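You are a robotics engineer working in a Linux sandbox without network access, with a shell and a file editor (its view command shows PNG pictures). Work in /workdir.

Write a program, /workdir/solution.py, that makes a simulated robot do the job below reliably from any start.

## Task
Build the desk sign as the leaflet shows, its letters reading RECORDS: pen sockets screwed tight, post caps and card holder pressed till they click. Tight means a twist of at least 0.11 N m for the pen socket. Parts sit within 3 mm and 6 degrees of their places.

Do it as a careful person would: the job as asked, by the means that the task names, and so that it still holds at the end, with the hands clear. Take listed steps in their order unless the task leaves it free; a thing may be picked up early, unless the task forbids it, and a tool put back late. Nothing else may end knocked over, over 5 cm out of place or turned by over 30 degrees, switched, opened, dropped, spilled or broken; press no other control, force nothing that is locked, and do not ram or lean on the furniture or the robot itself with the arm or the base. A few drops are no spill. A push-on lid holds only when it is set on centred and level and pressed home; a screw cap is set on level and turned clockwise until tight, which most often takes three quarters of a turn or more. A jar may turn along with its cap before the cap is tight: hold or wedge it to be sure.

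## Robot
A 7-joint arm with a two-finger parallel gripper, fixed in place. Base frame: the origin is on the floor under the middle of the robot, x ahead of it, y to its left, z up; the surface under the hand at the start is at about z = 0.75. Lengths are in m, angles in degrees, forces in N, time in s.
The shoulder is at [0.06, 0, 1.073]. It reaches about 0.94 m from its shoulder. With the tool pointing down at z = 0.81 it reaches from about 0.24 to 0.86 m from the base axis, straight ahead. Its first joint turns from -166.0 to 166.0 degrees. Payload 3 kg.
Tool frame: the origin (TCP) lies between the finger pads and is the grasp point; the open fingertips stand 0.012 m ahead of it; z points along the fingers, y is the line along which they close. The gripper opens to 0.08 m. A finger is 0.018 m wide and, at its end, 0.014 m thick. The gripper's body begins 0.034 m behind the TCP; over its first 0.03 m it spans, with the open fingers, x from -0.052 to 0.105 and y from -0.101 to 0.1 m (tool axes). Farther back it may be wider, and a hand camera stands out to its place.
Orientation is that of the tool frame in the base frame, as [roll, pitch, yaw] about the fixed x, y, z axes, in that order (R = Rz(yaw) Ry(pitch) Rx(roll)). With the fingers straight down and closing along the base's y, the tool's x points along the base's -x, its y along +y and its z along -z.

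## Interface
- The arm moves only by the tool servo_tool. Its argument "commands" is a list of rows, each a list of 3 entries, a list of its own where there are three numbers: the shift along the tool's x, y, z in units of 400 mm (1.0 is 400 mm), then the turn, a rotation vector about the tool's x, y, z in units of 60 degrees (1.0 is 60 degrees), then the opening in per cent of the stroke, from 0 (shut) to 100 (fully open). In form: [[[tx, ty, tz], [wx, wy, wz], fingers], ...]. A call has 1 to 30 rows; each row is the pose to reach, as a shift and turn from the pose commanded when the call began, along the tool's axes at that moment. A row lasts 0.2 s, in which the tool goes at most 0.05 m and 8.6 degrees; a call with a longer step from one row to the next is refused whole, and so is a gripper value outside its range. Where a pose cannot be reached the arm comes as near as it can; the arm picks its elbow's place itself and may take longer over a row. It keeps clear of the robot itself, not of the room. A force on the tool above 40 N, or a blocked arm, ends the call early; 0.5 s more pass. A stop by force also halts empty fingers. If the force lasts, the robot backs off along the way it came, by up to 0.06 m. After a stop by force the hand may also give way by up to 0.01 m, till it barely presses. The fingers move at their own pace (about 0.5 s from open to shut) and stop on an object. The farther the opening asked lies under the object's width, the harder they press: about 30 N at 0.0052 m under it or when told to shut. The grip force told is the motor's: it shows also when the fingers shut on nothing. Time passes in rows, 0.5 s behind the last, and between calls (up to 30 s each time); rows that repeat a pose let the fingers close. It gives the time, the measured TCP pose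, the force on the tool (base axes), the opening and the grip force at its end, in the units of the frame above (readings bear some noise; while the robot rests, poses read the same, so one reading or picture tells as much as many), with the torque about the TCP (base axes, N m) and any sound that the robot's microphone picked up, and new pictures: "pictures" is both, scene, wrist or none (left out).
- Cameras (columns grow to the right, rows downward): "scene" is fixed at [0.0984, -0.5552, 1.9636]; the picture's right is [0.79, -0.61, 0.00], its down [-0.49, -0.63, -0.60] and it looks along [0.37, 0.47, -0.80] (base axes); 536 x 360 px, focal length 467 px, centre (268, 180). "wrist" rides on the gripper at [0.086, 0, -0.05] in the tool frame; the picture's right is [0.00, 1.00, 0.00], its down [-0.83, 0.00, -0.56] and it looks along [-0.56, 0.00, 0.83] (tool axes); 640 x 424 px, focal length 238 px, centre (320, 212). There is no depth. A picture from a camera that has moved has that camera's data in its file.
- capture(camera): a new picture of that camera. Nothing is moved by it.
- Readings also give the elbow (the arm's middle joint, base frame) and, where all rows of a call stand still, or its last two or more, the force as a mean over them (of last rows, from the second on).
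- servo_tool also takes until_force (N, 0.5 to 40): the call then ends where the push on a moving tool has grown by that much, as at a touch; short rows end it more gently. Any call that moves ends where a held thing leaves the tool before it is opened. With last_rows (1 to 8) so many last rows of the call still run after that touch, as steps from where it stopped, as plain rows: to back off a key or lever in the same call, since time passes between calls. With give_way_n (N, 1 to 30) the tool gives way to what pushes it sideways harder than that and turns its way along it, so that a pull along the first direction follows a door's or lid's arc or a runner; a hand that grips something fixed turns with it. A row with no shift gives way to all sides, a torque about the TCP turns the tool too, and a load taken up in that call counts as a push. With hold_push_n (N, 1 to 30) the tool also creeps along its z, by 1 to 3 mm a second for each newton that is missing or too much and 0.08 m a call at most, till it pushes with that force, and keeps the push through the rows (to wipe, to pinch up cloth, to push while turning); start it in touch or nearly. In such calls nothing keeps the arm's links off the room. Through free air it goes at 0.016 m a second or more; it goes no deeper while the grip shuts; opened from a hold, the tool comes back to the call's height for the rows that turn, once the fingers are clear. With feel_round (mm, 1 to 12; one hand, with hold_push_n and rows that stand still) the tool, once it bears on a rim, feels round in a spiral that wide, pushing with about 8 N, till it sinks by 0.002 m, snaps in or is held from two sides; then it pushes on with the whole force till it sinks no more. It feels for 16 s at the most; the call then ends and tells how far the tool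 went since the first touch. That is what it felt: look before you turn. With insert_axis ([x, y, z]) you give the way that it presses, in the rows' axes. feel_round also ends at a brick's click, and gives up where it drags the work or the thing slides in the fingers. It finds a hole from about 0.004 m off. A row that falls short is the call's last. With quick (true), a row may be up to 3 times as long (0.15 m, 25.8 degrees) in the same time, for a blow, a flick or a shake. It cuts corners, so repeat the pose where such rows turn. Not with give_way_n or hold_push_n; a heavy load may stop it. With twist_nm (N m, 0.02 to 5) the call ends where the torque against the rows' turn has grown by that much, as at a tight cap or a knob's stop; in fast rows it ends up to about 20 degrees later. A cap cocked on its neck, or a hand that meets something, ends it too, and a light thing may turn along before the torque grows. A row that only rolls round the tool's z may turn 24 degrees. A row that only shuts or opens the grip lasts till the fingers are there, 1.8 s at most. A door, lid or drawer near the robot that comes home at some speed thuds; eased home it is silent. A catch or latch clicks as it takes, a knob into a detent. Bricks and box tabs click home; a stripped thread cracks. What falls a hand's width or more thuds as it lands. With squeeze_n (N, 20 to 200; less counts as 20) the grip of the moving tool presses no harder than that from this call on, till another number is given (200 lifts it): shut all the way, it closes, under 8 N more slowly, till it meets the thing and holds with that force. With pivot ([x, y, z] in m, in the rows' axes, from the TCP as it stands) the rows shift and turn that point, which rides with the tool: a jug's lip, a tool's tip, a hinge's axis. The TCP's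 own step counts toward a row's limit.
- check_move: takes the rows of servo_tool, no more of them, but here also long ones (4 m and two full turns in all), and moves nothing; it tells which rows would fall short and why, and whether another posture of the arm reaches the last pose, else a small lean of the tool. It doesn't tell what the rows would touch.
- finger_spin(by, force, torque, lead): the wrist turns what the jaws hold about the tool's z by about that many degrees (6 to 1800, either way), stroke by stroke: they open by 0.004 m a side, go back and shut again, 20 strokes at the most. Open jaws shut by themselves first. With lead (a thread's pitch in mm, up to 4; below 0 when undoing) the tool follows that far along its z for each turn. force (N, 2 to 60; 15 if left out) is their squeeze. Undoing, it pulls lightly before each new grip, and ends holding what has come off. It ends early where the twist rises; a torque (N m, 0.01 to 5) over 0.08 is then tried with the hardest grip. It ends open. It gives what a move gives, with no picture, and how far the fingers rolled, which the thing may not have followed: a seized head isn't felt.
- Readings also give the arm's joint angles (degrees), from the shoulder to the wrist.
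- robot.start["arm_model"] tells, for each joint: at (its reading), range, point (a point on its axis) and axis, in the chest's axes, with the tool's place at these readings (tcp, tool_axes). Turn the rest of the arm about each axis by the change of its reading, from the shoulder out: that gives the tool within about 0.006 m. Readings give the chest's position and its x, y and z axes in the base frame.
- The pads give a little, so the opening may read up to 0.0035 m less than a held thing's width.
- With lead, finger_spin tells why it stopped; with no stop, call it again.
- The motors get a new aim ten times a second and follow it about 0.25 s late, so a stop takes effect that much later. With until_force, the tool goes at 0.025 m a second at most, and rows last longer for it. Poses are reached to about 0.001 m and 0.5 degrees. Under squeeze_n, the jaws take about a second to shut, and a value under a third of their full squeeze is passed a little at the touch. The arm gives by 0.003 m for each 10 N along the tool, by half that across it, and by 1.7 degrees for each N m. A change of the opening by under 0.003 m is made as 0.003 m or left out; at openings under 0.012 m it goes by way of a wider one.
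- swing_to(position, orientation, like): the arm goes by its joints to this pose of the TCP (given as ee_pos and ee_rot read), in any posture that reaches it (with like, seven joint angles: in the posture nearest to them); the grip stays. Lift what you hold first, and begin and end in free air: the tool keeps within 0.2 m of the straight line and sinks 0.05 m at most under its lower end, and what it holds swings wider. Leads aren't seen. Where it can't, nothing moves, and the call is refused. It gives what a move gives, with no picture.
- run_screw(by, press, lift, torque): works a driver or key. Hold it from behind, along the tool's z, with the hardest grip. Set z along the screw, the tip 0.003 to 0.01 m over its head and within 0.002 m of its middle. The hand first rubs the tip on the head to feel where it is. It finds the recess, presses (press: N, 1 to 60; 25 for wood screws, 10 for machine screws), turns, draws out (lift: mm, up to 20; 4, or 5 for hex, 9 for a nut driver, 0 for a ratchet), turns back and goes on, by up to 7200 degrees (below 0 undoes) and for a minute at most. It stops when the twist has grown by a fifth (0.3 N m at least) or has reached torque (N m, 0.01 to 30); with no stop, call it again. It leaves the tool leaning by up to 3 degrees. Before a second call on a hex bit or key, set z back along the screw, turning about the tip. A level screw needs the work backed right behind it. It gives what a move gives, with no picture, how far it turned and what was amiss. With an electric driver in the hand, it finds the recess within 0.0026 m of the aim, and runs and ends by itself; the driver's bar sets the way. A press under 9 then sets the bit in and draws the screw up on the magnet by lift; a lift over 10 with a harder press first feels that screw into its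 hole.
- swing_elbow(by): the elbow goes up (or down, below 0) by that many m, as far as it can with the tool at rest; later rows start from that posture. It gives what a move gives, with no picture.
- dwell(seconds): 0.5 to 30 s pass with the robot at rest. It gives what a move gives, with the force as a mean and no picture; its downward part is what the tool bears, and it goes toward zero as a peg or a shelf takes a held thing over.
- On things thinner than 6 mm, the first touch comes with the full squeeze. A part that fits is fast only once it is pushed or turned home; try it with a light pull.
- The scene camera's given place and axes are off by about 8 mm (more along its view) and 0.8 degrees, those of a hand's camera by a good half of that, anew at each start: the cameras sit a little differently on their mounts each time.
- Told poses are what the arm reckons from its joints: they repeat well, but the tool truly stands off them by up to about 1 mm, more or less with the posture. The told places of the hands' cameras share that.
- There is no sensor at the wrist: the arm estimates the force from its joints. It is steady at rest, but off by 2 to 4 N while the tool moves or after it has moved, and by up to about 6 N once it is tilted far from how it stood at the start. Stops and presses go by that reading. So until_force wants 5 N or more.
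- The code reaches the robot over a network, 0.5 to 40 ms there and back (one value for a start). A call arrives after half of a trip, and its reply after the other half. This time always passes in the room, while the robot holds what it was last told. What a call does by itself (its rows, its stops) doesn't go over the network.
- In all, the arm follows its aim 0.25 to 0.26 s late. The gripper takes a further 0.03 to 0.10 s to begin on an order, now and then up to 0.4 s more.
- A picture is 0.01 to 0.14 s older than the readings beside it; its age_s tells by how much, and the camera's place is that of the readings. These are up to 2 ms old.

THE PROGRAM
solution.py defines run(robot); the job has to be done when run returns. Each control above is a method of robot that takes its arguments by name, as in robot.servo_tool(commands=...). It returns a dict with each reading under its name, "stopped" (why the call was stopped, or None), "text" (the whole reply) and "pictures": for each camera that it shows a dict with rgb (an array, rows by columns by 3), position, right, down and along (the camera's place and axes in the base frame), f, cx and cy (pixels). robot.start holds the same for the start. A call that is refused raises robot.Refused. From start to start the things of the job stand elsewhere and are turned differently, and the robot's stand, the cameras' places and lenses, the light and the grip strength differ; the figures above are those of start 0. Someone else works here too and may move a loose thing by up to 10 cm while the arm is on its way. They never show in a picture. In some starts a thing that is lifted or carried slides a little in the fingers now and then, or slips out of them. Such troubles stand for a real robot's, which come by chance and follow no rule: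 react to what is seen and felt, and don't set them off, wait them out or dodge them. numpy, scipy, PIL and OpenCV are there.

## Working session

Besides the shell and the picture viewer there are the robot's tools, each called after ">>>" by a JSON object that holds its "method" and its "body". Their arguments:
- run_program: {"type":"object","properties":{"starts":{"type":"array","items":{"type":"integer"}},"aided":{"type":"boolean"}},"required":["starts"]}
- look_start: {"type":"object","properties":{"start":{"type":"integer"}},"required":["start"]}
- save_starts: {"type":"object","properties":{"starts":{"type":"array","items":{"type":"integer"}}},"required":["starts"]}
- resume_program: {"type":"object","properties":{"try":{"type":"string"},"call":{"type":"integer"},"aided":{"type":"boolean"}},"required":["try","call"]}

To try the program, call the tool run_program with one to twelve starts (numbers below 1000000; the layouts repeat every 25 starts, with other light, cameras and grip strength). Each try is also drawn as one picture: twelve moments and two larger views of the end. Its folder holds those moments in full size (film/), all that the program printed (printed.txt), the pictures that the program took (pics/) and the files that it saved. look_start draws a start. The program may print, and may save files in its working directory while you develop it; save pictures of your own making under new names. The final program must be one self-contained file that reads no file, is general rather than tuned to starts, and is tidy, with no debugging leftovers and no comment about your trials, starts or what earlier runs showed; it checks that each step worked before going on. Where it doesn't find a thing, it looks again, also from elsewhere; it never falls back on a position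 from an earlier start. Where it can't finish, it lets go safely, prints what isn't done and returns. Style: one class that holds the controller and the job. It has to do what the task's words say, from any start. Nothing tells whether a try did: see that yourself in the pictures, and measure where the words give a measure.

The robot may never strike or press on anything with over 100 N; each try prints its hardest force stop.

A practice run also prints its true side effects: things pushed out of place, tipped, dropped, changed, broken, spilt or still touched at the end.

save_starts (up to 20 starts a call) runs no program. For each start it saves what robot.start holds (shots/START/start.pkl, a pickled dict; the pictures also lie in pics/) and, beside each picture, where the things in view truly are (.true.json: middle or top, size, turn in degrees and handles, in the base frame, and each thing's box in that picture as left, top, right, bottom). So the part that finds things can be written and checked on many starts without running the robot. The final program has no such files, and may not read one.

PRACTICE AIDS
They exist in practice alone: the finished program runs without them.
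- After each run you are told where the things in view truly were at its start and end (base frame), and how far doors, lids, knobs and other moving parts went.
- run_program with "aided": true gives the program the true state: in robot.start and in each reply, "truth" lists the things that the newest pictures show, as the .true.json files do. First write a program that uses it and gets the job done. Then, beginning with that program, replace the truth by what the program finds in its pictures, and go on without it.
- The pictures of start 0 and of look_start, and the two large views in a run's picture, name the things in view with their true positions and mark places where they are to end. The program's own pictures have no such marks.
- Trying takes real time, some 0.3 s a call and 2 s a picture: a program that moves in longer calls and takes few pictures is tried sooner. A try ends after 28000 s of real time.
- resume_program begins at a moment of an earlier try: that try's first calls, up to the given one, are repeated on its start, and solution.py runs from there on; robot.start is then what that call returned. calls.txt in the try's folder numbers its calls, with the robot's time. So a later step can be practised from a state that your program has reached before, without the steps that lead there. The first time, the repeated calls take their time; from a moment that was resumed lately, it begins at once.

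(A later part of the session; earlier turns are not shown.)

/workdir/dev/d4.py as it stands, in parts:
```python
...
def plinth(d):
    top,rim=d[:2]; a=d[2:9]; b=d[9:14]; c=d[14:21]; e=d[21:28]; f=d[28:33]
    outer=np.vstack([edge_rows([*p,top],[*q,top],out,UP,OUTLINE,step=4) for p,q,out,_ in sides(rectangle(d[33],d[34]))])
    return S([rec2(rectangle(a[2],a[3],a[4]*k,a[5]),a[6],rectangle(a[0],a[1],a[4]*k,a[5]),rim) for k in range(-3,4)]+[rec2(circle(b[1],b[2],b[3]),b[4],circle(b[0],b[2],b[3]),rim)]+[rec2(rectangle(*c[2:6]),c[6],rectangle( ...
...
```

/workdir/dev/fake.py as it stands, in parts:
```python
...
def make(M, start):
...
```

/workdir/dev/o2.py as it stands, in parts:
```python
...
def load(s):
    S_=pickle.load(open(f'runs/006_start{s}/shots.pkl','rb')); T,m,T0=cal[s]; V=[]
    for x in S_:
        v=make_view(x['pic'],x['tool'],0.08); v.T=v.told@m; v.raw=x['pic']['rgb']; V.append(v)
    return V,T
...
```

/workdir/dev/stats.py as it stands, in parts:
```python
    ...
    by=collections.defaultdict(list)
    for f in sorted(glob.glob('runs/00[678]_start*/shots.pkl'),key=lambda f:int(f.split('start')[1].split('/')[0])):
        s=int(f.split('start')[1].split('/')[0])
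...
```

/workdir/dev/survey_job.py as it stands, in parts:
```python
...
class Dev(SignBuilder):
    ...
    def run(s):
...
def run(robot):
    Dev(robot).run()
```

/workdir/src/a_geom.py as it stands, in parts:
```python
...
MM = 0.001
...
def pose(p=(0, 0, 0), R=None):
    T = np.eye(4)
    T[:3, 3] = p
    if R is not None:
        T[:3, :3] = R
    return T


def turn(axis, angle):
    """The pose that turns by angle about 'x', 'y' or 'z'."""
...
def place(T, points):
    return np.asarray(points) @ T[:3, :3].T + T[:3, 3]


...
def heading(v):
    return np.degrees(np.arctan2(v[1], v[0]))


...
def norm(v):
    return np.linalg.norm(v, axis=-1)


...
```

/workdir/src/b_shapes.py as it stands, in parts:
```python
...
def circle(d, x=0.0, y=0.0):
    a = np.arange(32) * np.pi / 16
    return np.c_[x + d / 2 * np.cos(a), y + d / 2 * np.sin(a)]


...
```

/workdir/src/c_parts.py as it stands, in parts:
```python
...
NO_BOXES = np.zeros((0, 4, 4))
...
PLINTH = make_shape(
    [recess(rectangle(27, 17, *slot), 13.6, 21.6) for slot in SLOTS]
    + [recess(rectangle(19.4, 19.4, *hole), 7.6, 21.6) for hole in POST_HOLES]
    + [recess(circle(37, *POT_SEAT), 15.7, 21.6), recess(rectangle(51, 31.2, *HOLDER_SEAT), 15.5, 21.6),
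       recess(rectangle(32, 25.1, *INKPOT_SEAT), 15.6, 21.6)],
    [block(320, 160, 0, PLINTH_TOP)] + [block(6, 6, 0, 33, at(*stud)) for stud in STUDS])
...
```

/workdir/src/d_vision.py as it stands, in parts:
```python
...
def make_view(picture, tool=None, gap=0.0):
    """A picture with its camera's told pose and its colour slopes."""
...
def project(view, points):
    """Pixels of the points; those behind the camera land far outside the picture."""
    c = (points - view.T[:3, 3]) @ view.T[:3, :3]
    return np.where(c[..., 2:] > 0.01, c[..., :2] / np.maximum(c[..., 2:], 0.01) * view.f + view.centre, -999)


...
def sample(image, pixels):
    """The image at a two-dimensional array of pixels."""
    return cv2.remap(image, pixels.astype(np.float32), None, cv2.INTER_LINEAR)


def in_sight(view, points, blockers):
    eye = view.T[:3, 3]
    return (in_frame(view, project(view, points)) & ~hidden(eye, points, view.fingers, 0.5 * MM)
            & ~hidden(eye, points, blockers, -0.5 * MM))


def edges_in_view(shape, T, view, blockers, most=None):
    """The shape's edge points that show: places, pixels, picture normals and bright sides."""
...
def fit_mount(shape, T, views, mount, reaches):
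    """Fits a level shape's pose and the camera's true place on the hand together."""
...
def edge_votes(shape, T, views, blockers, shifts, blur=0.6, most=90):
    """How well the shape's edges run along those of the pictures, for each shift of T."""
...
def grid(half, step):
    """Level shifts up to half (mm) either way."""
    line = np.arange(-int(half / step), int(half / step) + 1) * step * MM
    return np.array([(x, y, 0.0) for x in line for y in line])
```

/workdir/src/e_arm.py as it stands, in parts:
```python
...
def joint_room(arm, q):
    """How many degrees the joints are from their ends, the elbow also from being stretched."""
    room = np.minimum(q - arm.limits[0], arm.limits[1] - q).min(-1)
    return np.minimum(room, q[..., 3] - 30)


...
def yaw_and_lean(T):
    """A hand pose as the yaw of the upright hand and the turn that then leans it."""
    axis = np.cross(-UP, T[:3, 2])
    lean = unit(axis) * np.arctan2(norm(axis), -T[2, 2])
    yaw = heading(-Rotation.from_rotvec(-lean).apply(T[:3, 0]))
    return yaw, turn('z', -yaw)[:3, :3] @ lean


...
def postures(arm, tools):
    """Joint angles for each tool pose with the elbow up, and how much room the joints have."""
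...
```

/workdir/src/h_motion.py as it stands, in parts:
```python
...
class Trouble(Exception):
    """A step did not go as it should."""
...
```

>>> {"method": "run_program", "body": {"starts": [13,15,16,17,18,19,20,21,22,23,24,14], "aided": true}}

```text
start 13: the program ran to its end; ended at 84 s after 55 calls; force stops 0; side effects: none; picture: runs/007_start13/film.png
truly, at the start (base frame, m): sign plinth middle [0.635, -0.04, 0.766], turned -90.0 degrees; letter block middle [0.565, 0.315, 0.78], turned -90.0 degrees; letter block middle [0.791, 0.283, 0.772], turned 171.0 degrees; letter block middle [0.446, 0.196, 0.772], turned 68.0 degrees; letter block middle [0.565, 0.375, 0.78], turned -90.0 degrees; letter block middle [0.63, 0.225, 0.78], turned -90.0 degrees; letter block middle [0.63, 0.345, 0.78], turned -90.0 degrees; letter block middle [0.565, 0.255, 0.78], turned -90.0 degrees; grooved post middle [0.698, 0.38, 0.802], turned -90.0 degrees; grooved post middle [0.698, 0.325, 0.802], turned -90.0 degrees; name plate middle [0.75, 0.285, 0.788], turned -90.0 degrees; red desk pen middle [0.734, -0.463, 0.834], turned -90.0 degrees; blue desk pen middle [0.735, -0.403, 0.834], turned -90.0 degrees; clip pot middle [0.553, -0.353, 0.781], turned 170.0 degrees; card pack middle [0.735, -0.3, 0.794], turned -90.0 degrees; violet inkpot middle [0.499, -0.201, 0.762], turned -4.0 degrees
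truly, at the end (base frame, m): sign plinth middle [0.635, -0.04, 0.766], turned -90.0 degrees; letter block middle [0.565, 0.315, 0.78], turned -90.0 degrees; letter block middle [0.791, 0.283, 0.772], turned 171.0 degrees; letter block middle [0.446, 0.196, 0.772], turned 68.0 degrees; letter block middle [0.565, 0.375, 0.78], turned -90.0 degrees; letter block middle [0.63, 0.225, 0.78], turned -90.0 degrees; letter block middle [0.63, 0.345, 0.78], turned -90.0 degrees; letter block middle [0.565, 0.255, 0.78], turned -90.0 degrees; grooved post middle [0.698, 0.38, 0.802], turned -90.0 degrees; grooved post middle [0.698, 0.325, 0.802], turned -90.0 degrees; name plate middle [0.75, 0.285, 0.788], turned -90.0 degrees; red desk pen middle [0.734, -0.463, 0.834], turned -90.0 degrees; blue desk pen middle [0.735, -0.403, 0.834], turned -90.0 degrees; clip pot middle [0.553, -0.353, 0.781], turned 170.0 degrees; card pack middle [0.735, -0.3, 0.794], turned -90.0 degrees; violet inkpot middle [0.499, -0.201, 0.762], turned -4.0 degrees
[,0,-23,27] [-20,-23,27] [-40,-20,27] [-41,,0,27] [-39,18,27] [-28,17,27] [-23,-1,27] [23,-1,27] [27,18,27] [38,19,27] [41,0,27] [,40,-19,27] [,20,-20,27] 3 83.8

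start 15: the program ran to its end; ended at 65 s after 49 calls; force stops 0; side effects: none; picture: runs/007_start15/film.png
truly, at the start (base frame, m): sign plinth middle [0.641, -0.095, 0.766], turned -90.0 degrees; letter block middle [0.565, 0.265, 0.78], turned -90.0 degrees; letter block middle [0.63, 0.235, 0.78], turned -90.0 degrees; letter block middle [0.565, 0.145, 0.78], turned -90.0 degrees; letter block middle [0.565, 0.325, 0.78], turned -90.0 degrees; letter block middle [0.63, 0.175, 0.78], turned -90.0 degrees; letter block middle [0.791, 0.206, 0.772], turned 146.0 degrees; letter block middle [0.511, 0.191, 0.772], turned 7.0 degrees; grooved post middle [0.698, 0.33, 0.802], turned -90.0 degrees; grooved post middle [0.698, 0.275, 0.802], turned -90.0 degrees; name plate middle [0.75, 0.235, 0.788], turned -90.0 degrees; red desk pen middle [0.726, -0.514, 0.834], turned -88.0 degrees; blue desk pen middle [0.724, -0.454, 0.834], turned -88.0 degrees; clip pot middle [0.556, -0.487, 0.781], turned 87.0 degrees; card pack middle [0.72, -0.351, 0.794], turned -88.0 degrees; violet inkpot middle [0.571, -0.403, 0.791], turned -19.0 degrees
truly, at the end (base frame, m): sign plinth middle [0.641, -0.095, 0.766], turned -90.0 degrees; letter block middle [0.565, 0.265, 0.78], turned -90.0 degrees; letter block middle [0.63, 0.235, 0.78], turned -90.0 degrees; letter block middle [0.565, 0.145, 0.78], turned -90.0 degrees; letter block middle [0.565, 0.325, 0.78], turned -90.0 degrees; letter block middle [0.63, 0.175, 0.78], turned -90.0 degrees; letter block middle [0.791, 0.206, 0.772], turned 146.0 degrees; letter block middle [0.511, 0.191, 0.772], turned 7.0 degrees; grooved post middle [0.698, 0.33, 0.802], turned -90.0 degrees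; grooved post middle [0.698, 0.275, 0.802], turned -90.0 degrees; name plate middle [0.75, 0.235, 0.788], turned -90.0 degrees; red desk pen middle [0.726, -0.514, 0.834], turned -88.0 degrees; blue desk pen middle [0.724, -0.454, 0.834], turned -88.0 degrees; clip pot middle [0.556, -0.487, 0.781], turned 87.0 degrees; card pack middle [0.72, -0.351, 0.794], turned -88.0 degrees; violet inkpot middle [0.571, -0.403, 0.791], turned -19.0 degrees
[,0,-23,27] [-20,-23,27] [-40,-20,27] [-41,,0,27] [-39,18,27] [-28,17,27] [-23,-1,27] [23,-1,27] [27,18,27] [38,19,27] [41,0,27] [,40,-19,27] [,20,-20,27] 2 64.7

start 16: the program crashed; ended at 7 s after 4 calls; force stops 0; side effects: none; picture: runs/007_start16/film.png
truly, at the start (base frame, m): sign plinth middle [0.595, -0.042, 0.766], turned -94.0 degrees; letter block middle [0.742, 0.372, 0.772], turned 66.0 degrees; letter block middle [0.58, 0.285, 0.78], turned -90.0 degrees; letter block middle [0.359, 0.188, 0.772], turned 73.0 degrees; letter block middle [0.739, 0.254, 0.772], turned 21.0 degrees; letter block middle [0.58, 0.225, 0.78], turned -90.0 degrees; letter block middle [0.58, 0.345, 0.78], turned -90.0 degrees; letter block middle [0.431, 0.239, 0.772], turned -71.0 degrees; grooved post middle [0.648, 0.38, 0.802], turned -90.0 degrees; grooved post middle [0.648, 0.325, 0.802], turned -90.0 degrees; name plate middle [0.7, 0.285, 0.788], turned -90.0 degrees; red desk pen middle [0.684, -0.463, 0.834], turned -90.0 degrees; blue desk pen middle [0.685, -0.403, 0.834], turned -90.0 degrees; clip pot middle [0.434, -0.46, 0.768], turned -93.0 degrees; card pack middle [0.685, -0.3, 0.794], turned -90.0 degrees; violet inkpot middle [0.486, -0.258, 0.791], turned 66.0 degrees
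truly, at the end (base frame, m): sign plinth middle [0.595, -0.042, 0.766], turned -94.0 degrees; letter block middle [0.742, 0.372, 0.772], turned 66.0 degrees; letter block middle [0.58, 0.285, 0.78], turned -90.0 degrees; letter block middle [0.359, 0.188, 0.772], turned 73.0 degrees; letter block middle [0.739, 0.254, 0.772], turned 21.0 degrees; letter block middle [0.58, 0.225, 0.78], turned -90.0 degrees; letter block middle [0.58, 0.345, 0.78], turned -90.0 degrees; letter block middle [0.431, 0.239, 0.772], turned -71.0 degrees; grooved post middle [0.648, 0.38, 0.802], turned -90.0 degrees; grooved post middle [0.648, 0.325, 0.802], turned -90.0 degrees; name plate middle [0.7, 0.285, 0.788], turned -90.0 degrees; red desk pen middle [0.684, -0.463, 0.834], turned -90.0 degrees; blue desk pen middle [0.685, -0.403, 0.834], turned -90.0 degrees; clip pot middle [0.434, -0.46, 0.768], turned -93.0 degrees; card pack middle [0.685, -0.3, 0.794], turned -90.0 degrees; violet inkpot middle [0.486, -0.258, 0.791], turned 66.0 degrees
Traceback (most recent call last):
  File "solution.py", line 770, in run
    Dev(robot).run()
    ~~~~~~~~~~~~~~^^
  File "solution.py", line 760, in run
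    V.append(s.look_near(P, (0, -25, 20), eye, yaw=front + yaw, tilt=tilt))
             ~~~~~~~~~~~^^^^^^^^^^^^^^^^^^^^^^^^^^^^^^^^^^^^^^^^^^^^^^^^^^
  File "solution.py", line 719, in look_near
    return self.look_at(place(frame, np.array(point) * MM), place(frame, np.array(eye) * MM), **how)
           ~~~~~~~~~~~~^^^^^^^^^^^^^^^^^^^^^^^^^^^^^^^^^^^^^^^^^^^^^^^^^^^^^^^^^^^^^^^^^^^^^^^^^^^^^
  File "solution.py", line 714, in look_at
    self.travel(tools[best[1]], 6 * MM)
    ~~~~~~~~~~~^^^^^^^^^^^^^^^^^^^^^^^^
  File "solution.py", line 656, in travel
    raise Trouble('the arm has no clear way there')
<run_path>.Trouble: the arm has no clear way there

start 17: the program ran to its end; ended at 91 s after 56 calls; force stops 0; side effects: none; picture: runs/007_start17/film.png
truly, at the start (base frame, m): sign plinth middle [0.635, 0.06, 0.766], turned -90.0 degrees; letter block middle [0.565, 0.415, 0.78], turned -90.0 degrees; letter block middle [0.799, 0.348, 0.772], turned -68.0 degrees; letter block middle [0.441, 0.287, 0.772], turned 156.0 degrees; letter block middle [0.565, 0.475, 0.78], turned -90.0 degrees; letter block middle [0.791, 0.391, 0.772], turned 94.0 degrees; letter block middle [0.63, 0.445, 0.78], turned -90.0 degrees; letter block middle [0.485, 0.306, 0.772], turned 4.0 degrees; grooved post middle [0.698, 0.48, 0.802], turned -90.0 degrees; grooved post middle [0.698, 0.425, 0.802], turned -90.0 degrees; name plate middle [0.75, 0.385, 0.788], turned -90.0 degrees; red desk pen middle [0.734, -0.363, 0.834], turned -90.0 degrees; blue desk pen middle [0.735, -0.303, 0.834], turned -90.0 degrees; clip pot middle [0.575, -0.36, 0.781], turned -90.0 degrees; card pack middle [0.735, -0.2, 0.794], turned -90.0 degrees; violet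 inkpot middle [0.623, -0.304, 0.791], turned 177.0 degrees
truly, at the end (base frame, m): sign plinth middle [0.635, 0.06, 0.766], turned -90.0 degrees; letter block middle [0.565, 0.415, 0.78], turned -90.0 degrees; letter block middle [0.799, 0.348, 0.772], turned -68.0 degrees; letter block middle [0.441, 0.287, 0.772], turned 156.0 degrees; letter block middle [0.565, 0.475, 0.78], turned -90.0 degrees; letter block middle [0.791, 0.391, 0.772], turned 94.0 degrees; letter block middle [0.485, 0.306, 0.772], turned 4.0 degrees; red desk pen middle [0.734, -0.363, 0.834], turned -90.0 degrees; blue desk pen middle [0.735, -0.303, 0.834], turned -90.0 degrees; clip pot middle [0.575, -0.36, 0.781], turned -90.0 degrees; card pack middle [0.735, -0.2, 0.794], turned -90.0 degrees; violet inkpot middle [0.623, -0.304, 0.791], turned 177.0 degrees; pen socket middle [0.816, -0.325, 0.761], turned 126.0 degrees; pen socket middle [0.801, -0.233, 0.761], turned 0.0 degrees; card holder middle [0.643, -0.213, 0.781], turned -155.0 degrees; fittings board middle [0.65, -0.265, 0.775], turned -90.0 degrees
[,0,-23,27] [-20,-23,27] [-40,-20,27] [-41,,0,27] [-39,18,27] [-28,17,27] [-23,-1,27] [23,-1,27] [27,18,27] [38,19,27] [41,0,27] [,40,-19,27] [,20,-20,27] 3 90.9

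start 18: the program ran to its end; ended at 85 s after 56 calls; force stops 0; side effects: none; picture: runs/007_start18/film.png
truly, at the start (base frame, m): sign plinth middle [0.635, -0.04, 0.766], turned -90.0 degrees; letter block middle [0.565, 0.315, 0.78], turned -90.0 degrees; letter block middle [0.63, 0.285, 0.78], turned -90.0 degrees; letter block middle [0.565, 0.195, 0.78], turned -90.0 degrees; letter block middle [0.565, 0.375, 0.78], turned -90.0 degrees; letter block middle [0.812, 0.387, 0.758], turned -66.0 degrees; letter block middle [0.63, 0.345, 0.78], turned -90.0 degrees; letter block middle [0.365, 0.191, 0.772], turned 116.0 degrees; grooved post middle [0.698, 0.38, 0.802], turned -90.0 degrees; grooved post middle [0.698, 0.325, 0.802], turned -90.0 degrees; name plate middle [0.75, 0.285, 0.788], turned -90.0 degrees; red desk pen middle [0.734, -0.463, 0.834], turned -90.0 degrees; blue desk pen middle [0.735, -0.403, 0.834], turned -90.0 degrees; clip pot middle [0.535, -0.451, 0.781], turned 78.0 degrees; card pack middle [0.735, -0.3, 0.794], turned -90.0 degrees; violet inkpot middle [0.611, -0.373, 0.791], turned 175.0 degrees
truly, at the end (base frame, m): sign plinth middle [0.635, -0.04, 0.766], turned -90.0 degrees; letter block middle [0.565, 0.315, 0.78], turned -90.0 degrees; letter block middle [0.63, 0.285, 0.78], turned -90.0 degrees; letter block middle [0.565, 0.195, 0.78], turned -90.0 degrees; letter block middle [0.565, 0.375, 0.78], turned -90.0 degrees; letter block middle [0.812, 0.387, 0.758], turned -66.0 degrees; letter block middle [0.63, 0.345, 0.78], turned -90.0 degrees; letter block middle [0.365, 0.191, 0.772], turned 116.0 degrees; grooved post middle [0.698, 0.38, 0.802], turned -90.0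 degrees; grooved post middle [0.698, 0.325, 0.802], turned -90.0 degrees; name plate middle [0.75, 0.285, 0.788], turned -90.0 degrees; red desk pen middle [0.734, -0.463, 0.834], turned -90.0 degrees; blue desk pen middle [0.735, -0.403, 0.834], turned -90.0 degrees; clip pot middle [0.535, -0.451, 0.781], turned 78.0 degrees; card pack middle [0.735, -0.3, 0.794], turned -90.0 degrees; violet inkpot middle [0.611, -0.373, 0.791], turned 175.0 degrees
[,0,-23,27] [-20,-23,27] [-40,-20,27] [-41,,0,27] [-39,18,27] [-28,17,27] [-23,-1,27] [23,-1,27] [27,18,27] [38,19,27] [41,0,27] [,40,-19,27] [,20,-20,27] 3 85.2

start 19: the program ran to its end; ended at 65 s after 49 calls; force stops 0; side effects: none; picture: runs/007_start19/film.png
truly, at the start (base frame, m): sign plinth middle [0.635, -0.09, 0.766], turned -90.0 degrees; letter block middle [0.565, 0.265, 0.78], turned -90.0 degrees; letter block middle [0.63, 0.235, 0.78], turned -90.0 degrees; letter block middle [0.565, 0.145, 0.78], turned -90.0 degrees; letter block middle [0.565, 0.325, 0.78], turned -90.0 degrees; letter block middle [0.798, 0.231, 0.772], turned -172.0 degrees; letter block middle [0.63, 0.295, 0.78], turned -90.0 degrees; letter block middle [0.449, 0.128, 0.772], turned 28.0 degrees; grooved post middle [0.698, 0.33, 0.802], turned -90.0 degrees; grooved post middle [0.698, 0.275, 0.802], turned -90.0 degrees; name plate middle [0.75, 0.235, 0.788], turned -90.0 degrees; red desk pen middle [0.734, -0.513, 0.834], turned -90.0 degrees; blue desk pen middle [0.735, -0.453, 0.834], turned -90.0 degrees; clip pot middle [0.58, -0.429, 0.781], turned -31.0 degrees; card pack middle [0.735, -0.35, 0.794], turned -90.0 degrees; violet inkpot middle [0.498, -0.405, 0.765], turned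 -33.0 degrees
truly, at the end (base frame, m): sign plinth middle [0.635, -0.09, 0.766], turned -90.0 degrees; letter block middle [0.565, 0.265, 0.78], turned -90.0 degrees; letter block middle [0.63, 0.235, 0.78], turned -90.0 degrees; letter block middle [0.565, 0.145, 0.78], turned -90.0 degrees; letter block middle [0.565, 0.325, 0.78], turned -90.0 degrees; letter block middle [0.449, 0.128, 0.772], turned 28.0 degrees; red desk pen middle [0.734, -0.513, 0.834], turned -90.0 degrees; blue desk pen middle [0.735, -0.453, 0.834], turned -90.0 degrees; clip pot middle [0.58, -0.429, 0.781], turned -31.0 degrees; card pack middle [0.735, -0.35, 0.794], turned -90.0 degrees; violet inkpot middle [0.498, -0.405, 0.765], turned -33.0 degrees; post cap middle [0.682, 0.111, 0.771], turned 76.0 degrees; pen socket middle [0.693, -0.443, 0.775], turned 157.0 degrees; pen socket middle [0.826, -0.323, 0.761], turned 103.0 degrees; card holder middle [0.551, -0.321, 0.781], turned 142.0 degrees; fittings board middle [0.65, -0.415, 0.775], turned -90.0 degrees
[,0,-23,27] [-20,-23,27] [-40,-20,27] [-41,,0,27] [-39,18,27] [-28,17,27] [-23,-1,27] [23,-1,27] [27,18,27] [38,19,27] [41,0,27] [,40,-19,27] [,20,-20,27] 2 65.0

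start 20: the program ran to its end; ended at 62 s after 49 calls; force stops 0; side effects: none; picture: runs/007_start20/film.png
truly, at the start (base frame, m): sign plinth middle [0.589, 0.005, 0.766], turned -89.0 degrees; letter block middle [0.515, 0.365, 0.78], turned -90.0 degrees; letter block middle [0.58, 0.335, 0.78], turned -90.0 degrees; letter block middle [0.439, 0.305, 0.772], turned -163.0 degrees; letter block middle [0.515, 0.425, 0.78], turned -90.0 degrees; letter block middle [0.738, 0.363, 0.772], turned -24.0 degrees; letter block middle [0.58, 0.395, 0.78], turned -90.0 degrees; letter block middle [0.356, 0.224, 0.772], turned -3.0 degrees; grooved post middle [0.648, 0.43, 0.802], turned -90.0 degrees; grooved post middle [0.648, 0.375, 0.802], turned -90.0 degrees; name plate middle [0.7, 0.335, 0.788], turned -90.0 degrees; red desk pen middle [0.684, -0.413, 0.834], turned -90.0 degrees; blue desk pen middle [0.685, -0.353, 0.834], turned -90.0 degrees; clip pot middle [0.489, -0.302, 0.781], turned -8.0 degrees; card pack middle [0.685, -0.25, 0.794], turned -90.0 degrees; violet inkpot middle [0.549, -0.364, 0.791], turned 88.0 degrees
truly, at the end (base frame, m): sign plinth middle [0.589, 0.005, 0.766], turned -89.0 degrees; letter block middle [0.515, 0.365, 0.78], turned -90.0 degrees; letter block middle [0.439, 0.305, 0.772], turned -163.0 degrees; letter block middle [0.356, 0.224, 0.772], turned -3.0 degrees; red desk pen middle [0.684, -0.413, 0.834], turned -90.0 degrees; blue desk pen middle [0.685, -0.353, 0.834], turned -90.0 degrees; clip pot middle [0.489, -0.302, 0.781], turned -8.0 degrees; card pack middle [0.685, -0.25, 0.794], turned -90.0 degrees; violet inkpot middle [0.549, -0.364, 0.791], turned 88.0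 degrees; pen socket middle [0.765, -0.244, 0.761], turned -83.0 degrees; pen socket middle [0.8, -0.377, 0.761], turned -38.0 degrees; card holder middle [0.481, -0.227, 0.781], turned 63.0 degrees; fittings board middle [0.6, -0.315, 0.775], turned -90.0 degrees; dusting cloth middle [0.633, -0.618, 0.833], its own corners [[0.761, -0.602, 0.825], [0.75, -0.587, 0.83], [0.752, -0.584, 0.836], [0.751, -0.61, 0.841]], 27% lying open
[,0,-23,27] [-20,-23,27] [-40,-20,27] [-41,,0,27] [-39,18,27] [-28,17,27] [-23,-1,27] [23,-1,27] [27,18,27] [38,19,27] [41,0,27] [,40,-19,27] [,20,-20,27] 2 62.0

start 21: the program ran to its end; ended at 80 s after 55 calls; force stops 0; side effects: none; picture: runs/007_start21/film.png
truly, at the start (base frame, m): sign plinth middle [0.635, 0.06, 0.766], turned -90.0 degrees; letter block middle [0.565, 0.415, 0.78], turned -90.0 degrees; letter block middle [0.783, 0.378, 0.772], turned -96.0 degrees; letter block middle [0.487, 0.347, 0.772], turned -7.0 degrees; letter block middle [0.565, 0.475, 0.78], turned -90.0 degrees; letter block middle [0.63, 0.325, 0.78], turned -90.0 degrees; letter block middle [0.63, 0.445, 0.78], turned -90.0 degrees; letter block middle [0.449, 0.285, 0.772], turned -46.0 degrees; grooved post middle [0.698, 0.48, 0.802], turned -90.0 degrees; grooved post middle [0.698, 0.425, 0.802], turned -90.0 degrees; name plate middle [0.75, 0.385, 0.788], turned -90.0 degrees; red desk pen middle [0.734, -0.363, 0.834], turned -90.0 degrees; blue desk pen middle [0.735, -0.303, 0.834], turned -90.0 degrees; clip pot middle [0.633, -0.294, 0.781], turned 140.0 degrees; card pack middle [0.735, -0.2, 0.794], turned -90.0 degrees; violet inkpot middle [0.487, -0.242, 0.765], turned 16.0 degrees
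truly, at the end (base frame, m): sign plinth middle [0.635, 0.06, 0.766], turned -90.0 degrees; letter block middle [0.565, 0.415, 0.78], turned -90.0 degrees; letter block middle [0.783, 0.378, 0.772], turned -96.0 degrees; letter block middle [0.487, 0.347, 0.772], turned -7.0 degrees; letter block middle [0.565, 0.475, 0.78], turned -90.0 degrees; letter block middle [0.63, 0.325, 0.78], turned -90.0 degrees; letter block middle [0.63, 0.445, 0.78], turned -90.0 degrees; letter block middle [0.449, 0.285, 0.772], turned -46.0 degrees; grooved post middle [0.698, 0.48, 0.802], turned -90.0 degrees; grooved post middle [0.698, 0.425, 0.802], turned -90.0 degrees; name plate middle [0.75, 0.385, 0.788], turned -90.0 degrees; red desk pen middle [0.734, -0.363, 0.834], turned -90.0 degrees; blue desk pen middle [0.735, -0.303, 0.834], turned -90.0 degrees; clip pot middle [0.633, -0.294, 0.781], turned 140.0 degrees; card pack middle [0.735, -0.2, 0.794], turned -90.0 degrees; violet inkpot middle [0.487, -0.242, 0.765], turned 16.0 degrees
[,0,-23,27] [-20,-23,27] [-40,-20,27] [-41,,0,27] [-39,18,27] [-28,17,27] [-23,-1,27] [23,-1,27] [27,18,27] [38,19,27] [41,0,27] [,40,-19,27] [,20,-20,27] 3 80.4

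start 22: the program crashed; ended at 7 s after 4 calls; force stops 0; side effects: none; picture: runs/007_start22/film.png
truly, at the start (base frame, m): sign plinth middle [0.591, 0.004, 0.766], turned -93.0 degrees; letter block middle [0.515, 0.365, 0.78], turned -90.0 degrees; letter block middle [0.58, 0.335, 0.78], turned -90.0 degrees; letter block middle [0.432, 0.243, 0.772], turned 13.0 degrees; letter block middle [0.515, 0.425, 0.78], turned -90.0 degrees; letter block middle [0.58, 0.275, 0.78], turned -90.0 degrees; letter block middle [0.58, 0.395, 0.78], turned -90.0 degrees; letter block middle [0.371, 0.282, 0.772], turned -36.0 degrees; grooved post middle [0.648, 0.43, 0.802], turned -90.0 degrees; grooved post middle [0.648, 0.375, 0.802], turned -90.0 degrees; name plate middle [0.7, 0.335, 0.788], turned -90.0 degrees; red desk pen middle [0.684, -0.413, 0.834], turned -90.0 degrees; blue desk pen middle [0.685, -0.353, 0.834], turned -90.0 degrees; clip pot middle [0.528, -0.36, 0.781], turned 83.0 degrees; card pack middle [0.685, -0.25, 0.794], turned -90.0 degrees; violet inkpot middle [0.524, -0.214, 0.791], turned 164.0 degrees
truly, at the end (base frame, m): sign plinth middle [0.591, 0.004, 0.766], turned -93.0 degrees; letter block middle [0.515, 0.365, 0.78], turned -90.0 degrees; letter block middle [0.58, 0.335, 0.78], turned -90.0 degrees; letter block middle [0.432, 0.243, 0.772], turned 13.0 degrees; letter block middle [0.515, 0.425, 0.78], turned -90.0 degrees; letter block middle [0.58, 0.275, 0.78], turned -90.0 degrees; letter block middle [0.58, 0.395, 0.78], turned -90.0 degrees; letter block middle [0.371, 0.282, 0.772], turned -36.0 degrees; grooved post middle [0.648, 0.43, 0.802], turned -90.0 degrees; grooved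 post middle [0.648, 0.375, 0.802], turned -90.0 degrees; name plate middle [0.7, 0.335, 0.788], turned -90.0 degrees; red desk pen middle [0.684, -0.413, 0.834], turned -90.0 degrees; blue desk pen middle [0.685, -0.353, 0.834], turned -90.0 degrees; clip pot middle [0.528, -0.36, 0.781], turned 83.0 degrees; card pack middle [0.685, -0.25, 0.794], turned -90.0 degrees; violet inkpot middle [0.524, -0.214, 0.791], turned 164.0 degrees
Traceback (most recent call last):
  File "solution.py", line 770, in run
    Dev(robot).run()
    ~~~~~~~~~~~~~~^^
  File "solution.py", line 760, in run
    V.append(s.look_near(P, (0, -25, 20), eye, yaw=front + yaw, tilt=tilt))
             ~~~~~~~~~~~^^^^^^^^^^^^^^^^^^^^^^^^^^^^^^^^^^^^^^^^^^^^^^^^^^
  File "solution.py", line 719, in look_near
    return self.look_at(place(frame, np.array(point) * MM), place(frame, np.array(eye) * MM), **how)
           ~~~~~~~~~~~~^^^^^^^^^^^^^^^^^^^^^^^^^^^^^^^^^^^^^^^^^^^^^^^^^^^^^^^^^^^^^^^^^^^^^^^^^^^^^
  File "solution.py", line 714, in look_at
    self.travel(tools[best[1]], 6 * MM)
    ~~~~~~~~~~~^^^^^^^^^^^^^^^^^^^^^^^^
  File "solution.py", line 656, in travel
    raise Trouble('the arm has no clear way there')
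<run_path>.Trouble: the arm has no clear way there

start 23: the program ran to its end; ended at 62 s after 52 calls; force stops 0; side effects: none; picture: runs/007_start23/film.png
truly, at the start (base frame, m): sign plinth middle [0.35, -0.477, 0.766], turned -135.0 degrees; letter block middle [0.552, -0.177, 0.78], turned -135.0 degrees; letter block middle [0.753, -0.299, 0.772], turned 167.0 degrees; letter block middle [0.467, -0.262, 0.78], turned -135.0 degrees; letter block middle [0.685, -0.367, 0.772], turned -114.0 degrees; letter block middle [0.534, -0.286, 0.78], turned -135.0 degrees; letter block middle [0.619, -0.201, 0.78], turned -135.0 degrees; letter block middle [0.377, -0.149, 0.772], turned -167.0 degrees; grooved post middle [0.692, -0.225, 0.802], turned -135.0 degrees; grooved post middle [0.653, -0.264, 0.802], turned -135.0 degrees; name plate middle [0.661, -0.329, 0.788], turned -135.0 degrees; red desk pen middle [0.121, -0.847, 0.834], turned -135.0 degrees; blue desk pen middle [0.164, -0.804, 0.834], turned -135.0 degrees; clip pot middle [-0.041, -0.66, 0.768], turned -135.0 degrees; card pack middle [0.237, -0.732, 0.794], turned -135.0 degrees; violet inkpot middle [0.112, -0.636, 0.791], turned 159.0 degrees
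truly, at the end (base frame, m): sign plinth middle [0.35, -0.477, 0.766], turned -135.0 degrees; letter block middle [0.552, -0.177, 0.78], turned -135.0 degrees; letter block middle [0.467, -0.262, 0.78], turned -135.0 degrees; letter block middle [0.534, -0.286, 0.78], turned -135.0 degrees; letter block middle [0.619, -0.201, 0.78], turned -135.0 degrees; letter block middle [0.377, -0.149, 0.772], turned -167.0 degrees; grooved post middle [0.653, -0.264, 0.802], turned -135.0 degrees; name plate middle [0.661, -0.329, 0.788], turned -135.0 degrees; red desk pen middle [0.121, -0.847, 0.834], turned -135.0 degrees; blue desk pen middle [0.164, -0.804, 0.834], turned -135.0 degrees; clip pot middle [-0.041, -0.66, 0.768], turned -135.0 degrees; card pack middle [0.237, -0.732, 0.794], turned -135.0 degrees; violet inkpot middle [0.112, -0.636, 0.791], turned 159.0 degrees; post cap middle [0.604, -0.249, 0.771], turned -65.0 degrees; pen socket middle [0.283, -0.829, 0.761], turned 14.0 degrees; pen socket middle [0.288, -0.784, 0.761], turned -57.0 degrees
[,0,-23,27] [-20,-23,27] [-40,-20,27] [-41,,0,27] [-39,18,27] [-28,17,27] [-23,-1,27] [23,-1,27] [27,18,27] [38,19,27] [41,0,27] [,40,-19,27] [,20,-20,27] 2 61.8

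start 24: the program ran to its end; ended at 86 s after 56 calls; force stops 0; side effects: none; picture: runs/007_start24/film.png
truly, at the start (base frame, m): sign plinth middle [0.456, -0.442, 0.766], turned -135.0 degrees; letter block middle [0.658, -0.141, 0.78], turned -135.0 degrees; letter block middle [0.808, -0.335, 0.758], turned 21.0 degrees; letter block middle [0.573, -0.226, 0.78], turned -135.0 degrees; letter block middle [0.7, -0.099, 0.78], turned -135.0 degrees; letter block middle [0.763, -0.354, 0.772], turned 123.0 degrees; letter block middle [0.725, -0.166, 0.78], turned -135.0 degrees; letter block middle [0.615, -0.184, 0.78], turned -135.0 degrees; grooved post middle [0.798, -0.19, 0.802], turned -135.0 degrees; grooved post middle [0.759, -0.228, 0.802], turned -135.0 degrees; name plate middle [0.767, -0.293, 0.788], turned -135.0 degrees; red desk pen middle [0.227, -0.811, 0.834], turned -135.0 degrees; blue desk pen middle [0.27, -0.769, 0.834], turned -135.0 degrees; clip pot middle [0.117, -0.697, 0.781], turned -135.0 degrees; card pack middle [0.343, -0.697, 0.794], turned -135.0 degrees; violet inkpot middle [0.182, -0.593, 0.791], turned -38.0 degrees
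truly, at the end (base frame, m): sign plinth middle [0.456, -0.442, 0.766], turned -135.0 degrees; letter block middle [0.658, -0.141, 0.78], turned -135.0 degrees; letter block middle [0.808, -0.335, 0.758], turned 21.0 degrees; letter block middle [0.573, -0.226, 0.78], turned -135.0 degrees; letter block middle [0.7, -0.099, 0.78], turned -135.0 degrees; letter block middle [0.763, -0.354, 0.772], turned 123.0 degrees; letter block middle [0.725, -0.166, 0.78], turned -135.0 degrees; letter block middle [0.615, -0.184, 0.78], turned -135.0 degrees; grooved post middle [0.798, -0.19, 0.802], turned -135.0 degrees; grooved post middle [0.759, -0.228, 0.802], turned -135.0 degrees; name plate middle [0.767, -0.293, 0.788], turned -135.0 degrees; blue desk pen middle [0.27, -0.769, 0.834], turned -135.0 degrees; clip pot middle [0.117, -0.697, 0.781], turned -135.0 degrees; card pack middle [0.343, -0.697, 0.794], turned -135.0 degrees; violet inkpot middle [0.182, -0.593, 0.791], turned -38.0 degrees; post cap middle [0.608, -0.283, 0.771], turned 138.0 degrees
[,0,-23,27] [-20,-23,27] [-40,-20,27] [-41,,0,27] [-39,18,27] [-28,17,27] [-23,-1,27] [23,-1,27] [27,18,27] [38,19,27] [41,0,27] [,40,-19,27] [,20,-20,27] 2 86.3

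start 14: the program ran to its end; ended at 86 s after 54 calls; force stops 0; side effects: none; picture: runs/007_start14/film.png
truly, at the start (base frame, m): sign plinth middle [0.635, 0.01, 0.766], turned -90.0 degrees; letter block middle [0.565, 0.365, 0.78], turned -90.0 degrees; letter block middle [0.63, 0.335, 0.78], turned -90.0 degrees; letter block middle [0.465, 0.235, 0.772], turned 102.0 degrees; letter block middle [0.565, 0.425, 0.78], turned -90.0 degrees; letter block middle [0.63, 0.275, 0.78], turned -90.0 degrees; letter block middle [0.793, 0.42, 0.772], turned -14.0 degrees; letter block middle [0.565, 0.305, 0.78], turned -90.0 degrees; grooved post middle [0.698, 0.43, 0.802], turned -90.0 degrees; grooved post middle [0.698, 0.375, 0.802], turned -90.0 degrees; name plate middle [0.75, 0.335, 0.788], turned -90.0 degrees; red desk pen middle [0.734, -0.413, 0.834], turned -90.0 degrees; blue desk pen middle [0.735, -0.353, 0.834], turned -90.0 degrees; clip pot middle [0.631, -0.275, 0.781], turned -13.0 degrees; card pack middle [0.735, -0.25, 0.794], turned -90.0 degrees; violet inkpot middle [0.567, -0.273, 0.791], turned 67.0 degrees
truly, at the end (base frame, m): sign plinth middle [0.635, 0.01, 0.766], turned -90.0 degrees; letter block middle [0.565, 0.365, 0.78], turned -90.0 degrees; letter block middle [0.465, 0.235, 0.772], turned 102.0 degrees; letter block middle [0.565, 0.425, 0.78], turned -90.0 degrees; letter block middle [0.793, 0.42, 0.772], turned -14.0 degrees; grooved post middle [0.698, 0.43, 0.802], turned -90.0 degrees; grooved post middle [0.698, 0.375, 0.802], turned -90.0 degrees; name plate middle [0.75, 0.335, 0.788], turned -90.0 degrees; red desk pen middle [0.734, -0.413, 0.834], turned -90.0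 degrees; blue desk pen middle [0.735, -0.353, 0.834], turned -90.0 degrees; clip pot middle [0.631, -0.275, 0.781], turned -13.0 degrees; card pack middle [0.735, -0.25, 0.794], turned -90.0 degrees; violet inkpot middle [0.567, -0.273, 0.791], turned 67.0 degrees; post cap middle [0.618, 0.211, 0.771], turned 119.0 degrees; post cap middle [0.643, 0.442, 0.771], turned -32.0 degrees; pen socket middle [0.689, -0.226, 0.775], turned -30.0 degrees
[,0,-23,27] [-20,-23,27] [-40,-20,27] [-41,,0,27] [-39,18,27] [-28,17,27] [-23,-1,27] [23,-1,27] [27,18,27] [38,19,27] [41,0,27] [,40,-19,27] [,20,-20,27] 2 86.0
```

```bash
cd /workdir; cat runs/007_start16/calls.txt | cut -c1-200; python3 - <<'E'
import sys,json,pickle,glob; sys.path[:0]=['/workdir','/workdir/dev']
import numpy as np, solution as M, fake
from PIL import Image
for s in (16,22):
    r=fake.make(M,s); f=sorted(glob.glob(f'runs/007_start{s}/pics/*wrist.png'))[-1]
    j=json.load(open(f[:-3]+'json')); j['rgb']=np.array(Image.open(f).convert('RGB'))
    r.capture=lambda camera:{'pictures':{'wrist':j}}
    d=M.Dev(r); old=d.route
    def route(g):
        p=old(g); print('goal',np.round(g[:3,3],3),np.round(M.yaw_and_lean(g)[0]),np.round(M.postures(d.arm,[g])[0]),'from',np.round(d.joints),p is not None); return p
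    d.route=route; d.look_near_=d.look_near
    n=[0]
    def ln(*a,**k):
        n[0]+=1
        if n[0]>2: raise M.Trouble('end')
        return d.look_near_(*a,**k)
    d.look_near=ln
    try: d.run()
    except M.Trouble as e: print(e, d.plinth[:3,3], M.heading(d.plinth[:3,0]))
E
```

```text
1 2.6 s servo_tool
2 4.0 s servo_tool
3 4.0 s capture
4 7.4 s servo_tool
goal [ 0.566 -0.01   0.97 ] 0.0 [[ -1.   1.   0. 134.  -0.  45.  -1.]] from [ 28. -18.   1. 142.   0.  56.  29.] True
goal [ 0.548 -0.03   0.92 ] 0.0 [[-37.   5.  45. 150.  64.  -8. -59.]] from [ 16.   1. -17. 134.   0.  45.  -1.] False
goal [ 0.398 -0.026  1.   ] -4.0 [[ -4. -32.   0. 161.   0.  51.  -0.]] from [ 16.   1. -17. 134.   0.  45.  -1.] True
goal [ 0.548 -0.03   0.92 ] 0.0 [[-37.   5.  45. 150.  64.  -8. -59.]] from [ 10. -33. -16. 161. -11.  52.   8.] False
the arm has no clear way there [ 0.59761807 -0.04141595  0.75      ] -94.29583723818196
goal [0.546 0.    0.97 ] 0.0 [[  0.  -2.   0. 138.  -0.  45.   0.]] from [-13. -22.  -9. 137.  -4.  65. -20.] True
goal [0.54  0.011 0.92 ] 0.0 [[ 12.   2.  -8. 158.  12. -10.  -8.]] from [ -5.  -2.   5. 138.   0.  45.  -0.] False
goal [0.391 0.013 1.   ] -2.0 [[  2. -34.   0. 163.   0.  52.   5.]] from [ -5.  -2.   5. 138.   0.  45.  -0.] True
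goal [0.54  0.011 0.92 ] 0.0 [[ 12.   2.  -8. 158.  12. -10.  -8.]] from [ -3. -34.   5. 163.   4.  52.   2.] False
the arm has no clear way there [0.5905055  0.00476781 0.75      ] -92.36724464067198
```

```bash
cd /workdir; python3 - <<'E'
s=open('src/e_arm.py').read()
s=s.replace('''    """How many degrees the joints are from their ends, the elbow also from being stretched."""
    room = np.minimum(q - arm.limits[0], arm.limits[1] - q).min(-1)
    return np.minimum(room, q[..., 3] - 30)''','''    """How many degrees the joints are from their ends, and elbow and wrist from being straight."""
    room = np.minimum(q - arm.limits[0], arm.limits[1] - q).min(-1)
    return np.minimum(room, np.minimum(q[..., 3] - 30, q[..., 5] - 6))''')
open('src/e_arm.py','w').write(s)
E
cat > dev/data.py <<'E'
import sys,pickle,json,glob,time,os
for f in sorted(glob.glob('src/[a-g]_*.py')): exec(compile(open(f).read(),f,'exec'))
from PIL import Image
FILES={int(f.split('start')[1].split('/')[0]):f for f in sorted(glob.glob('runs/00[678]_start*/shots.pkl'))}
STARTS=sorted(FILES)
def truths(S_):
    out={}
    for x in S_:
        for t in x['truth'] or []: out[(t['name'],tuple(t.get('centre',t.get('top'))))]=t
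    return [t for t in out.values() if 'size' in t]
def load(s):
    S_=pickle.load(open(FILES[s],'rb')); V=[make_view(x['pic'],x['tool'],0.08) for x in S_]; TR=truths(S_)
    c=f'v/cal_{FILES[s].split("/")[1]}.pkl'
    if not os.path.exists(c):
        P=[t for t in TR if t['name']=='sign plinth'][0]; T0=pose([*P['centre'][:2],.75])@turn('z',P['yaw'])
        g=grid(14,1); m=pose(V[0].told[:3,:3].T@-g[edge_votes(PLINTH,T0,V[:1],NO_BOXES,g,1.0,200).argmax()])
        pickle.dump(fit_mount(PLINTH,T0,[v for v,x in zip(V,S_) if x['tag']!='survey'],m,(10,8,6,5,4,3,2,2,2)),open(c,'wb'))
    P,m=pickle.load(open(c,'rb'))
    for v,x in zip(V,S_): v.T=v.told@m; v.raw=x['pic']['rgb']; v.tag=x['tag']
    return V,P,TR
def crop(v,X,half,size=320,gam=.8,image=None):
    c=project(v,np.array(X)); d=norm(np.array(X)-v.T[:3,3]); h=half*MM*v.f/d; s=size/2/h
    M=np.array([[-s,0,size/2+s*c[0]],[0,-s,size/2+s*c[1]]])
    im=cv2.warpAffine(v.raw if image is None else image,M,(size,size),flags=cv2.INTER_CUBIC).clip(0,255)
    return (255*(im/255)**gam).astype(np.uint8),M
def draw(sh,T,v,size=200,blockers=NO_BOXES,text='',half=None):
    im,M=crop(v,place(T,sh.centre),half or norm(sh.size)/MM*.6,size)
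    X,px=edges_in_view(sh,T,v,blockers)[:2]
    for p in px: cv2.circle(im,tuple(np.round(M@[*p,1]).astype(int).tolist()),0 if size<250 else 1,(255,0,255),-1)
    cv2.putText(im,text,(2,12),0,.42,(0,255,255)); return im
def sheet(ims,cols,out='v/a.png'):
    ims=list(ims)
    while len(ims)%cols: ims.append(np.zeros_like(ims[0]))
    Image.fromarray(np.vstack([np.hstack(ims[k:k+cols]) for k in range(0,len(ims),cols)])).save(out)
E
cat > dev/col.py <<'E'
exec(open('dev/data.py').read())
ims=[]
for s in STARTS:
    V,P,TR=load(s); V=[v for v in V if v.tag=='survey']
    X=place(P,np.array([[x,y,14] for x in range(-400,-240,20) for y in (-40,30,40,90)]+[[x,y,14] for x in range(240,420,20) for y in range(-70,60,20)])*MM)
    c=np.vstack([sample(v.image,project(v,X[in_sight(v,X,NO_BOXES)])[None])[0] for v in V if in_sight(v,X,NO_BOXES).any()])
    l=np.log(c+8); rg,gb=l[:,0]-l[:,1],l[:,1]-l[:,2]
    X=place(P,np.array([[x,y,0] for x in range(-150,150,20) for y in range(-220,-110,20)])*MM)
    d=np.vstack([sample(v.image,project(v,X[in_sight(v,X,NO_BOXES)])[None])[0] for v in V if in_sight(v,X,NO_BOXES).any()])
    print(s,'wood',np.median(c,0).round(),'rg',np.percentile(rg,[10,50,90]).round(2),'gb',np.percentile(gb,[10,50,90]).round(2),'G',np.percentile(c[:,1],[10,90]).round(),'desk',np.median(d,0).round(),np.percentile(d[:,1],95).round())
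    X=place(P,np.array([325,110,14])*MM); v=min(V,key=lambda v:norm(v.T[:3,3]-X-[0,0,.27]-P[:3,1]*-.05)); ims.append(crop(v,X,170,250,1)[0])
sheet(ims,6)
E
python3 dev/col.py
```

```text
0 wood [172. 136.  89.] rg [0.19 0.22 0.27] gb [0.29 0.4  0.47] G [ 82. 175.] desk [60. 49. 38.] 56.0
1 wood [159. 125.  85.] rg [0.16 0.24 0.27] gb [0.16 0.36 0.43] G [ 92. 161.] desk [54. 43. 34.] 48.0
2 wood [145. 119.  86.] rg [0.12 0.18 0.22] gb [0.2  0.29 0.36] G [ 71. 167.] desk [56. 49. 44.] 56.0
3 wood [162. 130.  90.] rg [0.16 0.21 0.23] gb [0.26 0.35 0.4 ] G [ 91. 164.] desk [53. 44. 37.] 51.0
4 wood [158. 136.  93.] rg [-0.    0.15  0.2 ] gb [0.07 0.33 0.41] G [ 86. 192.] desk [58. 53. 47.] 63.0
5 wood [161. 135.  89.] rg [0.1  0.16 0.2 ] gb [0.27 0.37 0.43] G [ 90. 158.] desk [53. 48. 40.] 54.0
6 wood [168. 134.  90.] rg [0.18 0.21 0.24] gb [0.3  0.37 0.43] G [ 72. 169.] desk [57. 47. 39.] 54.0
7 wood [168. 134.  92.] rg [0.11 0.21 0.24] gb [0.14 0.34 0.39] G [ 94. 195.] desk [74. 63. 53.] 76.0
8 wood [173. 141.  90.] rg [0.12 0.2  0.24] gb [0.25 0.4  0.45] G [ 95. 190.] desk [55. 45. 36.] 56.0
9 wood [199. 158. 103.] rg [0.18 0.22 0.25] gb [0.32 0.39 0.45] G [109. 201.] desk [65. 54. 42.] 60.0
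10 wood [151. 126.  88.] rg [0.05 0.17 0.22] gb [0.12 0.33 0.4 ] G [ 75. 163.] desk [54. 48. 42.] 56.0
11 wood [196. 165. 118.] rg [0.12 0.17 0.2 ] gb [0.23 0.31 0.4 ] G [104. 204.] desk [73. 63. 55.] 73.0
13 wood [185. 162. 113.] rg [0.06 0.13 0.17] gb [0.18 0.34 0.42] G [ 98. 197.] desk [63. 58. 50.] 70.0
14 wood [161. 128.  84.] rg [0.15 0.21 0.29] gb [0.24 0.38 0.51] G [ 69. 164.] desk [53. 43. 34.] 51.0
15 wood [152. 125.  89.] rg [0.09 0.19 0.25] gb [0.16 0.33 0.43] G [ 72. 170.] desk [43. 35. 28.] 47.0
17 wood [175. 140.  96.] rg [0.09 0.21 0.24] gb [0.07 0.34 0.4 ] G [102. 174.] desk [60. 49. 40.] 60.0
18 wood [179. 147.  99.] rg [0.15 0.2  0.22] gb [0.23 0.38 0.44] G [ 98. 182.] desk [55. 46. 36.] 55.0
19 wood [160. 129.  87.] rg [0.17 0.21 0.25] gb [0.27 0.35 0.42] G [ 81. 152.] desk [48. 40. 33.] 47.0
20 wood [188. 158. 104.] rg [0.13 0.17 0.21] gb [0.3  0.38 0.45] G [ 97. 194.] desk [60. 52. 41.] 59.0
21 wood [172. 143.  97.] rg [0.14 0.19 0.23] gb [0.28 0.35 0.43] G [ 68. 191.] desk [60. 51. 41.] 61.0
23 wood [182. 148. 100.] rg [0.16 0.19 0.22] gb [0.28 0.36 0.42] G [ 95. 173.] desk [53. 44. 35.] 52.0
24 wood [166. 133.  87.] rg [0.18 0.21 0.24] gb [0.31 0.38 0.43] G [ 88. 158.] desk [51. 42. 33.] 49.0
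```

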